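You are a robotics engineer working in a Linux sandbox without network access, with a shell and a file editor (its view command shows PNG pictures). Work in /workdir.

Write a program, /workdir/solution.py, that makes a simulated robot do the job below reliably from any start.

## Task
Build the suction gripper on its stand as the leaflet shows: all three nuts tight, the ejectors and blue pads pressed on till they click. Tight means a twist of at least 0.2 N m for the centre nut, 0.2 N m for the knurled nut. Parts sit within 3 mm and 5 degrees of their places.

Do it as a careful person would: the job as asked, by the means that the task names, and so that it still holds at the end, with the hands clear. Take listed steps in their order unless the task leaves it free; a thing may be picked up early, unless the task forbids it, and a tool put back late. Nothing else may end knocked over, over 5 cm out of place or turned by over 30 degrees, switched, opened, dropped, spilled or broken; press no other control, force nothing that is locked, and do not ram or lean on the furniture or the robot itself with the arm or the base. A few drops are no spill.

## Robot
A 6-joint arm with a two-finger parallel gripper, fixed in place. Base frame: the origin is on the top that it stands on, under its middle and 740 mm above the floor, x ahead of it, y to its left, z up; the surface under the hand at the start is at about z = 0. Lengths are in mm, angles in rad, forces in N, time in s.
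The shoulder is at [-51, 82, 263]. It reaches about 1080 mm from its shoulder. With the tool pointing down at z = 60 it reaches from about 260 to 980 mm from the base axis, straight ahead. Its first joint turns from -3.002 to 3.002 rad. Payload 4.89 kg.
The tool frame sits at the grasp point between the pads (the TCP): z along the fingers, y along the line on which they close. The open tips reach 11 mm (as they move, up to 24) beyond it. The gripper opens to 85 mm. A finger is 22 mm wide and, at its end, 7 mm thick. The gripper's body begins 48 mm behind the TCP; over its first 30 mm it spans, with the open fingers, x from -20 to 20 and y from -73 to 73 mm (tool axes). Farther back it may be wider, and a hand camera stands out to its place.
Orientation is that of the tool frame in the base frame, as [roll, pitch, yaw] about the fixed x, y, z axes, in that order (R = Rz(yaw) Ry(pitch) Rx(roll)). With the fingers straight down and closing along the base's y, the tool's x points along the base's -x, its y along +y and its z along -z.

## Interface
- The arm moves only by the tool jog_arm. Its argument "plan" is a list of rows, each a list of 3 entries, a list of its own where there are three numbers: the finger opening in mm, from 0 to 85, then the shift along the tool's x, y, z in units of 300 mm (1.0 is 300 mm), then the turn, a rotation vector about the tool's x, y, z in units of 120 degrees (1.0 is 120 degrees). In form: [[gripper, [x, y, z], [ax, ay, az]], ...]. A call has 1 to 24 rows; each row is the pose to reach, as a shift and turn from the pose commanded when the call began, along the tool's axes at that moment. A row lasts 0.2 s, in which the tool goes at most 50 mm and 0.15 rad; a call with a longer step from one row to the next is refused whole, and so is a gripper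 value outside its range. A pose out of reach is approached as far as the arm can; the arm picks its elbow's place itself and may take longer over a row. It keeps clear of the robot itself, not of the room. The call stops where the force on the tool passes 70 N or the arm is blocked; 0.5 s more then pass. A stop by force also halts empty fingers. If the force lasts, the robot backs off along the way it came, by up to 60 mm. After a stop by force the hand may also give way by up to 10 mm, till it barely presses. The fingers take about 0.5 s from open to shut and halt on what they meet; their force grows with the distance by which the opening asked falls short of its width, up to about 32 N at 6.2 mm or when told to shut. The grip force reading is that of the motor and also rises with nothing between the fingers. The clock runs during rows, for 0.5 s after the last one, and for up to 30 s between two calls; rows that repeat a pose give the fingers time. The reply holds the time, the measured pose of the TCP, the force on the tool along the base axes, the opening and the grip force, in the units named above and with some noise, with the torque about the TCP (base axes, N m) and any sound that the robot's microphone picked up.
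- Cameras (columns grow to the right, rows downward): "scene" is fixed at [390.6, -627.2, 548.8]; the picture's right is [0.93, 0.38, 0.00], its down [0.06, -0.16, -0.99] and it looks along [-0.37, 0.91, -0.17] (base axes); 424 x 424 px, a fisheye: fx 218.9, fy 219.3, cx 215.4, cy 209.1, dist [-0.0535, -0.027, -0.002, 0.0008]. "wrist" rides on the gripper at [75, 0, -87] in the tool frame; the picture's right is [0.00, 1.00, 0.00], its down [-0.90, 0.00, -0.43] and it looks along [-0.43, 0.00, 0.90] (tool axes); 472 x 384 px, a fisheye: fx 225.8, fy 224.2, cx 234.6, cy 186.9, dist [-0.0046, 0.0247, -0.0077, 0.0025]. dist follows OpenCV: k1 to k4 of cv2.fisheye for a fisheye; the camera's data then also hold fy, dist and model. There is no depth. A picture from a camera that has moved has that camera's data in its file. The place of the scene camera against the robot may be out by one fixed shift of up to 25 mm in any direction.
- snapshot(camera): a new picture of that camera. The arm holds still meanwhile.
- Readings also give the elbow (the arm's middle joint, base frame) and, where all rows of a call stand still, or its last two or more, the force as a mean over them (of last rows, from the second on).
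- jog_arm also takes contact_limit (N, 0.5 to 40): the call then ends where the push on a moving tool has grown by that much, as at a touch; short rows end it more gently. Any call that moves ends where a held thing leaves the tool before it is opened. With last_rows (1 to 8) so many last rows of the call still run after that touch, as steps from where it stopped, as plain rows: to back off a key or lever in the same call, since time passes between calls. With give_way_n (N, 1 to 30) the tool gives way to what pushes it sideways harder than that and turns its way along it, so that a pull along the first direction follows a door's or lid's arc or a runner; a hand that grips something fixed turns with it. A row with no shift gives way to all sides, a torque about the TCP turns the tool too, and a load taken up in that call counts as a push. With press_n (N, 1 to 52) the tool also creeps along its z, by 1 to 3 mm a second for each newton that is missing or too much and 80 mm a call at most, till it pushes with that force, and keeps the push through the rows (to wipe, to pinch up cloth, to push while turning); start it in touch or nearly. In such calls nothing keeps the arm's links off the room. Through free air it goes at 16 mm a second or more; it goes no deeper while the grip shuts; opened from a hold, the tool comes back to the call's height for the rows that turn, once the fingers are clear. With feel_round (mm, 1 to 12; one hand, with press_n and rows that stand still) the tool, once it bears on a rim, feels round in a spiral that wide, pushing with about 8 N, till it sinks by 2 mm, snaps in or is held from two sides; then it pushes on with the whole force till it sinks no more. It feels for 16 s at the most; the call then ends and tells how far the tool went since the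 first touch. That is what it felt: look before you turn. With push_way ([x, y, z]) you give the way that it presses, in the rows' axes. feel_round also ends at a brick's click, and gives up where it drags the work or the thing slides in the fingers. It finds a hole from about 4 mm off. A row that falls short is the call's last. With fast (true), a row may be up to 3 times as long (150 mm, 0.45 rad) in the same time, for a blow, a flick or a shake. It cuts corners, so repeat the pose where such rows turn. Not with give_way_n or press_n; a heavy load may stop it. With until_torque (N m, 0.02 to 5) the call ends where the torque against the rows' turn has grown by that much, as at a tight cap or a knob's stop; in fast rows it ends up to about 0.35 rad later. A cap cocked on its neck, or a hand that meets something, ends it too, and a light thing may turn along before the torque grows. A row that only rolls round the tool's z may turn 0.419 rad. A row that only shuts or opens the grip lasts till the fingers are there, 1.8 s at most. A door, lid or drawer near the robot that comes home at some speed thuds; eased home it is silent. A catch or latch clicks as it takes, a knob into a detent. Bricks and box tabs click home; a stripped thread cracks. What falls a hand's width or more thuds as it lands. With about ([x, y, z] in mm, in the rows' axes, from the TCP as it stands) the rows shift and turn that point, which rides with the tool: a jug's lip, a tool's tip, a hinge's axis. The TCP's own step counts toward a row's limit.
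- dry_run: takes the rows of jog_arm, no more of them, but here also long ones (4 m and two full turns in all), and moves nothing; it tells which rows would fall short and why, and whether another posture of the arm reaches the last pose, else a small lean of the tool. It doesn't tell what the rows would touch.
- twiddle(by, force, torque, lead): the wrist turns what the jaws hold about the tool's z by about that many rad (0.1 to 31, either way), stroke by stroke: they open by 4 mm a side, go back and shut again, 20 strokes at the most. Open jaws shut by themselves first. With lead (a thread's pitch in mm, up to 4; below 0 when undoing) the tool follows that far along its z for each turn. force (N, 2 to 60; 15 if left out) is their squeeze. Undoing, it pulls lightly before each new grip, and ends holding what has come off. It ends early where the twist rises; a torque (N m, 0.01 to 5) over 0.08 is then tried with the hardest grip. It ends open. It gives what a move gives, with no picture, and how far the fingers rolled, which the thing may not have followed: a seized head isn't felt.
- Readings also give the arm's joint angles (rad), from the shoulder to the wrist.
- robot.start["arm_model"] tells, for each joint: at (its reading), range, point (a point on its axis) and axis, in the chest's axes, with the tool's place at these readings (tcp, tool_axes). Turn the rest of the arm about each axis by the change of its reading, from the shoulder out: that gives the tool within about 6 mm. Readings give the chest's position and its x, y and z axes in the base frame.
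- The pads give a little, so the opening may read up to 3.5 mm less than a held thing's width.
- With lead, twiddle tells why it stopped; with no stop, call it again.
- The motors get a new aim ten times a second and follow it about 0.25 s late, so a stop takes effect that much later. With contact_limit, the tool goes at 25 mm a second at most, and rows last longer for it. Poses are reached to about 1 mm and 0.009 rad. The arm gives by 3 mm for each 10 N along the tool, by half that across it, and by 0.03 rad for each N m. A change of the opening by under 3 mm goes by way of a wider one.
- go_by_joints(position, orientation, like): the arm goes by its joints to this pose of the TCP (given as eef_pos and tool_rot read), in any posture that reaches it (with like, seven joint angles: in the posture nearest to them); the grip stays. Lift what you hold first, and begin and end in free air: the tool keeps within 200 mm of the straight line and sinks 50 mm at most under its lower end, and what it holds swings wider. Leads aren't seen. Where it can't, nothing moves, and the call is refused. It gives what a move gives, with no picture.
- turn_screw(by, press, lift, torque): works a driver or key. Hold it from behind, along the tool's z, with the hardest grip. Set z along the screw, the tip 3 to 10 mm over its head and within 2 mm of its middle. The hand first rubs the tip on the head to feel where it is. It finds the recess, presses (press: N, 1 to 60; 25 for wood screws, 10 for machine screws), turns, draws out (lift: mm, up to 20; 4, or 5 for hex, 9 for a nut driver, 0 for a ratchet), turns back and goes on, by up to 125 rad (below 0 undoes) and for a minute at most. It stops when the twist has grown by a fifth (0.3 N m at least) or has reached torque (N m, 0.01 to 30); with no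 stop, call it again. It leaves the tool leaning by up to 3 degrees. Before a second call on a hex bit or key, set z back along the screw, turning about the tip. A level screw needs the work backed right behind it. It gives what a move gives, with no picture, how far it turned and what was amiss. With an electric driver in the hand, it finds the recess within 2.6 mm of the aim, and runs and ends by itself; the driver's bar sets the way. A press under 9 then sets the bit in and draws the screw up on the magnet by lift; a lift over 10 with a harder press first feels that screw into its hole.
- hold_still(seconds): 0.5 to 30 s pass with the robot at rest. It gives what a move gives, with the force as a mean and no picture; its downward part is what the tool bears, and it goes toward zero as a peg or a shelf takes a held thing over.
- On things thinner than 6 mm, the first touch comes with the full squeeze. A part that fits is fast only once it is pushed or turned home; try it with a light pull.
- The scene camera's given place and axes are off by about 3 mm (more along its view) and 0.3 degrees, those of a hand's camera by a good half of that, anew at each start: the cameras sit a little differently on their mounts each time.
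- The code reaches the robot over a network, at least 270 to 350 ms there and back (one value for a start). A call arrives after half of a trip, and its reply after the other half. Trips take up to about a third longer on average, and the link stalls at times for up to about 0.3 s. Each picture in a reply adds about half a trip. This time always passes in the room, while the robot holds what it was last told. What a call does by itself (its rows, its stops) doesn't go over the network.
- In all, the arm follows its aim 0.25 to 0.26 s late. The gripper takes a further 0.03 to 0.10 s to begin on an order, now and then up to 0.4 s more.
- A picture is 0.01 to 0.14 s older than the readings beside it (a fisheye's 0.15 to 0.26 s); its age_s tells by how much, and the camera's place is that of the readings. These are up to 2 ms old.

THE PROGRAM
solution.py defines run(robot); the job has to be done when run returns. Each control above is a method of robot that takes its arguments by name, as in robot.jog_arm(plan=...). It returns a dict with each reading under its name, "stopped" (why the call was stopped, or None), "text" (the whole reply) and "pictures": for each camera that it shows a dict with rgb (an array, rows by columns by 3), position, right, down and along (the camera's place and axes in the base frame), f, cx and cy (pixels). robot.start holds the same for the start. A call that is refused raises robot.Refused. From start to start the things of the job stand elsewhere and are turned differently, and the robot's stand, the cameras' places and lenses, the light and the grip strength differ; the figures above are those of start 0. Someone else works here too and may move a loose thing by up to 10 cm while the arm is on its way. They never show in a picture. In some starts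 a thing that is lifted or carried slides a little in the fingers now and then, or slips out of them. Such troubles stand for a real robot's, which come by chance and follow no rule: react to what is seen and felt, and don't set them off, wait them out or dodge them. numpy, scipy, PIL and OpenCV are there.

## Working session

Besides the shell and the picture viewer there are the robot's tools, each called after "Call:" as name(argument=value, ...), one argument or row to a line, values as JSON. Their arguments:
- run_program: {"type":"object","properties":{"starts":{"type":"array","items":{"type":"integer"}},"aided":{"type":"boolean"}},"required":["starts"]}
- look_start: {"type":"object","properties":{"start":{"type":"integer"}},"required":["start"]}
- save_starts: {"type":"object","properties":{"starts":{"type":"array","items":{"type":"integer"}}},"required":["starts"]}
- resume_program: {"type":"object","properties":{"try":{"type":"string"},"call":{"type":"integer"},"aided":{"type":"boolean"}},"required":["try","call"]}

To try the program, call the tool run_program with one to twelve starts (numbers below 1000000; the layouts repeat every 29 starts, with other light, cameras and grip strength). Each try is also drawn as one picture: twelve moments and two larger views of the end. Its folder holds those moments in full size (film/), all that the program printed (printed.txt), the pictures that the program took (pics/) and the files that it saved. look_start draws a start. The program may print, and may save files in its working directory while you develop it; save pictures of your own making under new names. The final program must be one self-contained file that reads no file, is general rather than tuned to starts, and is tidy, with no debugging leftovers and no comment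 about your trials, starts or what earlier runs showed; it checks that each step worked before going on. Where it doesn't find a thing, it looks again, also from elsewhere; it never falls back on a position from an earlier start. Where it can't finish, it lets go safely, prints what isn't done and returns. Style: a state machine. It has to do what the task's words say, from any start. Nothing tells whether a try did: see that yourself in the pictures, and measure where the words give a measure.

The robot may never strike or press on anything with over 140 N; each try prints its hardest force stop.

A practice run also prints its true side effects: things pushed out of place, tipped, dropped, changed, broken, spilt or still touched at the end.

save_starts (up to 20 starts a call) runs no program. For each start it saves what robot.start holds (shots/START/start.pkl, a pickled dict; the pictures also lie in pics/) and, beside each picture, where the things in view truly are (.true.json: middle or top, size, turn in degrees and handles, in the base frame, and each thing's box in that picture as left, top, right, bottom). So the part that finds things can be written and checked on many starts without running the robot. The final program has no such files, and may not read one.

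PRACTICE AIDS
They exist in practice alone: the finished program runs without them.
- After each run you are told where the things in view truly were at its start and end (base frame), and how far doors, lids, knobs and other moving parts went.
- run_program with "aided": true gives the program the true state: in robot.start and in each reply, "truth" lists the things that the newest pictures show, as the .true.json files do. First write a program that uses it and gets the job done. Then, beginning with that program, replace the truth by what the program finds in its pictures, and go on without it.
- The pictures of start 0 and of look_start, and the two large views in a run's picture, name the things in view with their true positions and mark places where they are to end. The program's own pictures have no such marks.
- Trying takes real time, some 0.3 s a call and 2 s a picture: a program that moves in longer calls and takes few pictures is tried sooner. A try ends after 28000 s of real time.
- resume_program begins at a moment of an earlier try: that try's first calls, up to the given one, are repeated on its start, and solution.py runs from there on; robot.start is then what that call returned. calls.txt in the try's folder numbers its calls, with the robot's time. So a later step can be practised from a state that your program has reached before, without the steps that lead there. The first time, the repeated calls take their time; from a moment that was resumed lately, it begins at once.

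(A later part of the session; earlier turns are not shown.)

View /tmp/end_montage_042.png

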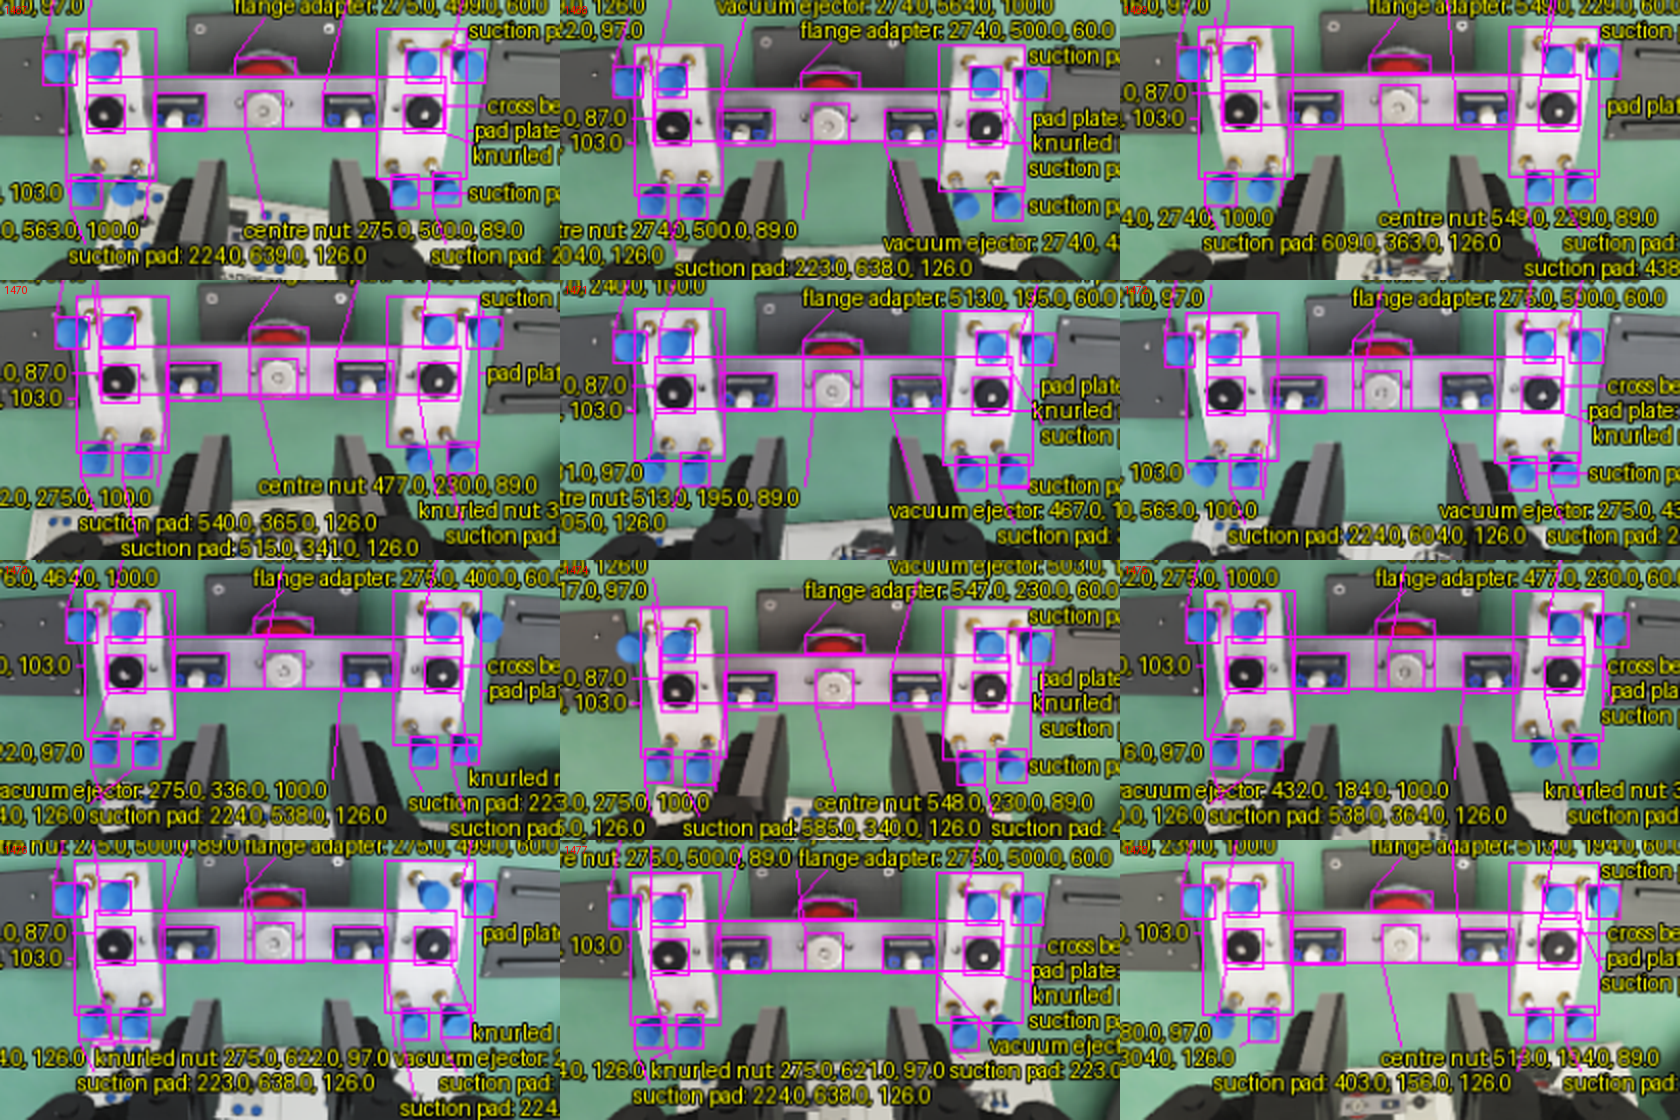

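```bash
cd /workdir; cat runs/042_start1474/printed.txt | cut -c1-150; echo; for d in runs/042_start*; do echo "== $d"; grep -iv " is on$\|is built" $d/printed.txt | cut -c1-130 | head -20; done
```

```text
   83.5 s  found 15 of 17 parts
  158.2 s  put the pad plate aside
  191.0 s  put the pad aside
  213.2 s  put the pad aside
  236.0 s  put the pad aside
  261.7 s  put the ejector aside
  295.8 s  the flange adapter is on
  327.7 s  the cross beam is on
  358.7 s  put the centre nut aside
  718.8 s  the centre nut is on
  753.7 s  put the pad plate aside
  801.5 s  the pad plate is on
  822.4 s  put_on: the pad plate slipped out of the fingers
  868.1 s  the pad plate is on
 1097.2 s  the knurled nut is on
 1343.0 s  the knurled nut is on
 1369.9 s  put_aside: something lies on the spot
 1377.7 s  put_aside: something lies on the spot
 1385.7 s  put_aside: something lies on the spot
 1395.5 s  put the ejector aside
 1451.0 s  the ejector is on
 1500.9 s  the ejector is on
 1532.9 s  the pad is on
 1565.4 s  the pad is on
 1606.1 s  the pad is on
 1638.9 s  the pad is on
 1668.6 s  the pad is on
 1699.5 s  the pad is on
 1724.9 s  the pad is on
 1753.0 s  the pad is on
the gripper is built

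== runs/042_start1467
   88.9 s  found 16 of 17 parts
  202.9 s  put the pad plate aside
  239.8 s  put the pad aside
  265.4 s  put the pad aside
  288.3 s  put the pad aside
  319.8 s  put the ejector aside
  350.4 s  put the ejector aside
  376.7 s  put the knurled nut aside
== runs/042_start1468
   86.8 s  found 16 of 17 parts
  156.4 s  put the pad aside
  181.5 s  put the pad aside
  204.5 s  put the pad aside
  227.9 s  put the pad aside
  253.2 s  put the pad aside
== runs/042_start1469
   80.4 s  found 16 of 17 parts
  129.1 s  put the pad aside
  153.5 s  put the pad aside
  176.4 s  put the pad aside
  201.2 s  put the pad aside
  585.9 s  put the pad plate aside
  895.1 s  put the knurled nut aside
 1428.4 s  put_on: the pad slipped out of the fingers
 1482.0 s  put the pad aside
 1518.3 s  put the pad aside
== runs/042_start1470
   84.3 s  found 16 of 17 parts
  204.7 s  put the pad plate aside
  242.8 s  put the pad aside
  269.3 s  put the knurled nut aside
  621.5 s  put the pad plate aside
 1004.4 s  put the knurled nut aside
 1314.2 s  put_on: the ejector slipped out of the fingers
== runs/042_start1471
   78.7 s  found 14 of 17 parts
  146.2 s  put the pad plate aside
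  172.9 s  put the pad aside
  196.9 s  put the pad aside
  220.6 s  put the pad aside
  242.7 s  put the pad aside
  341.9 s  put the centre nut aside
  630.7 s  put the pad plate aside
  710.8 s  put the knurled nut aside
== runs/042_start1472
   85.1 s  found 13 of 17 parts
  252.9 s  put the pad plate aside
  294.9 s  put the pad aside
  320.7 s  put the ejector aside
  346.2 s  put the knurled nut aside
  539.6 s  put the centre nut aside
  984.2 s  put_aside: the pad plate slipped out of the fingers
 1050.5 s  put the pad plate aside
 1095.9 s  put the pad plate aside
== runs/042_start1473
   79.6 s  found 16 of 17 parts
  129.5 s  put the pad plate aside
  156.9 s  put the pad aside
  272.2 s  put the centre nut aside
  897.1 s  put the knurled nut aside
 1375.9 s  put the pad aside
 1484.3 s  put the pad aside
== runs/042_start1474
   83.5 s  found 15 of 17 parts
  158.2 s  put the pad plate aside
  191.0 s  put the pad aside
  213.2 s  put the pad aside
  236.0 s  put the pad aside
  261.7 s  put the ejector aside
  358.7 s  put the centre nut aside
  753.7 s  put the pad plate aside
  822.4 s  put_on: the pad plate slipped out of the fingers
 1369.9 s  put_aside: something lies on the spot
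 1377.7 s  put_aside: something lies on the spot
 1385.7 s  put_aside: something lies on the spot
 1395.5 s  put the ejector aside
== runs/042_start1475
   85.4 s  found 16 of 17 parts
  159.5 s  put the pad plate aside
  198.3 s  put the pad aside
  223.7 s  put the pad aside
  249.1 s  put the ejector aside
  284.6 s  put the knurled nut aside
  826.7 s  put the pad aside
== runs/042_start1476
   77.7 s  found 16 of 17 parts
  135.8 s  put the pad plate aside
  162.8 s  put the pad aside
  189.6 s  put the pad aside
  218.5 s  put the pad aside
  249.7 s  put the ejector aside
== runs/042_start1477
   87.2 s  found 17 of 17 parts
  126.2 s  put the pad plate aside
  151.6 s  put the pad aside
  770.8 s  put the knurled nut aside
== runs/042_start1478
   86.9 s  found 12 of 17 parts
  187.9 s  put the pad aside
  217.0 s  put the pad aside
  243.9 s  put the knurled nut aside
  269.1 s  put the knurled nut aside
  292.9 s  put the pad aside
  317.8 s  put the pad aside
  354.0 s  put the pad aside
  380.5 s  put the ejector aside
 1376.6 s  put the pad aside
```

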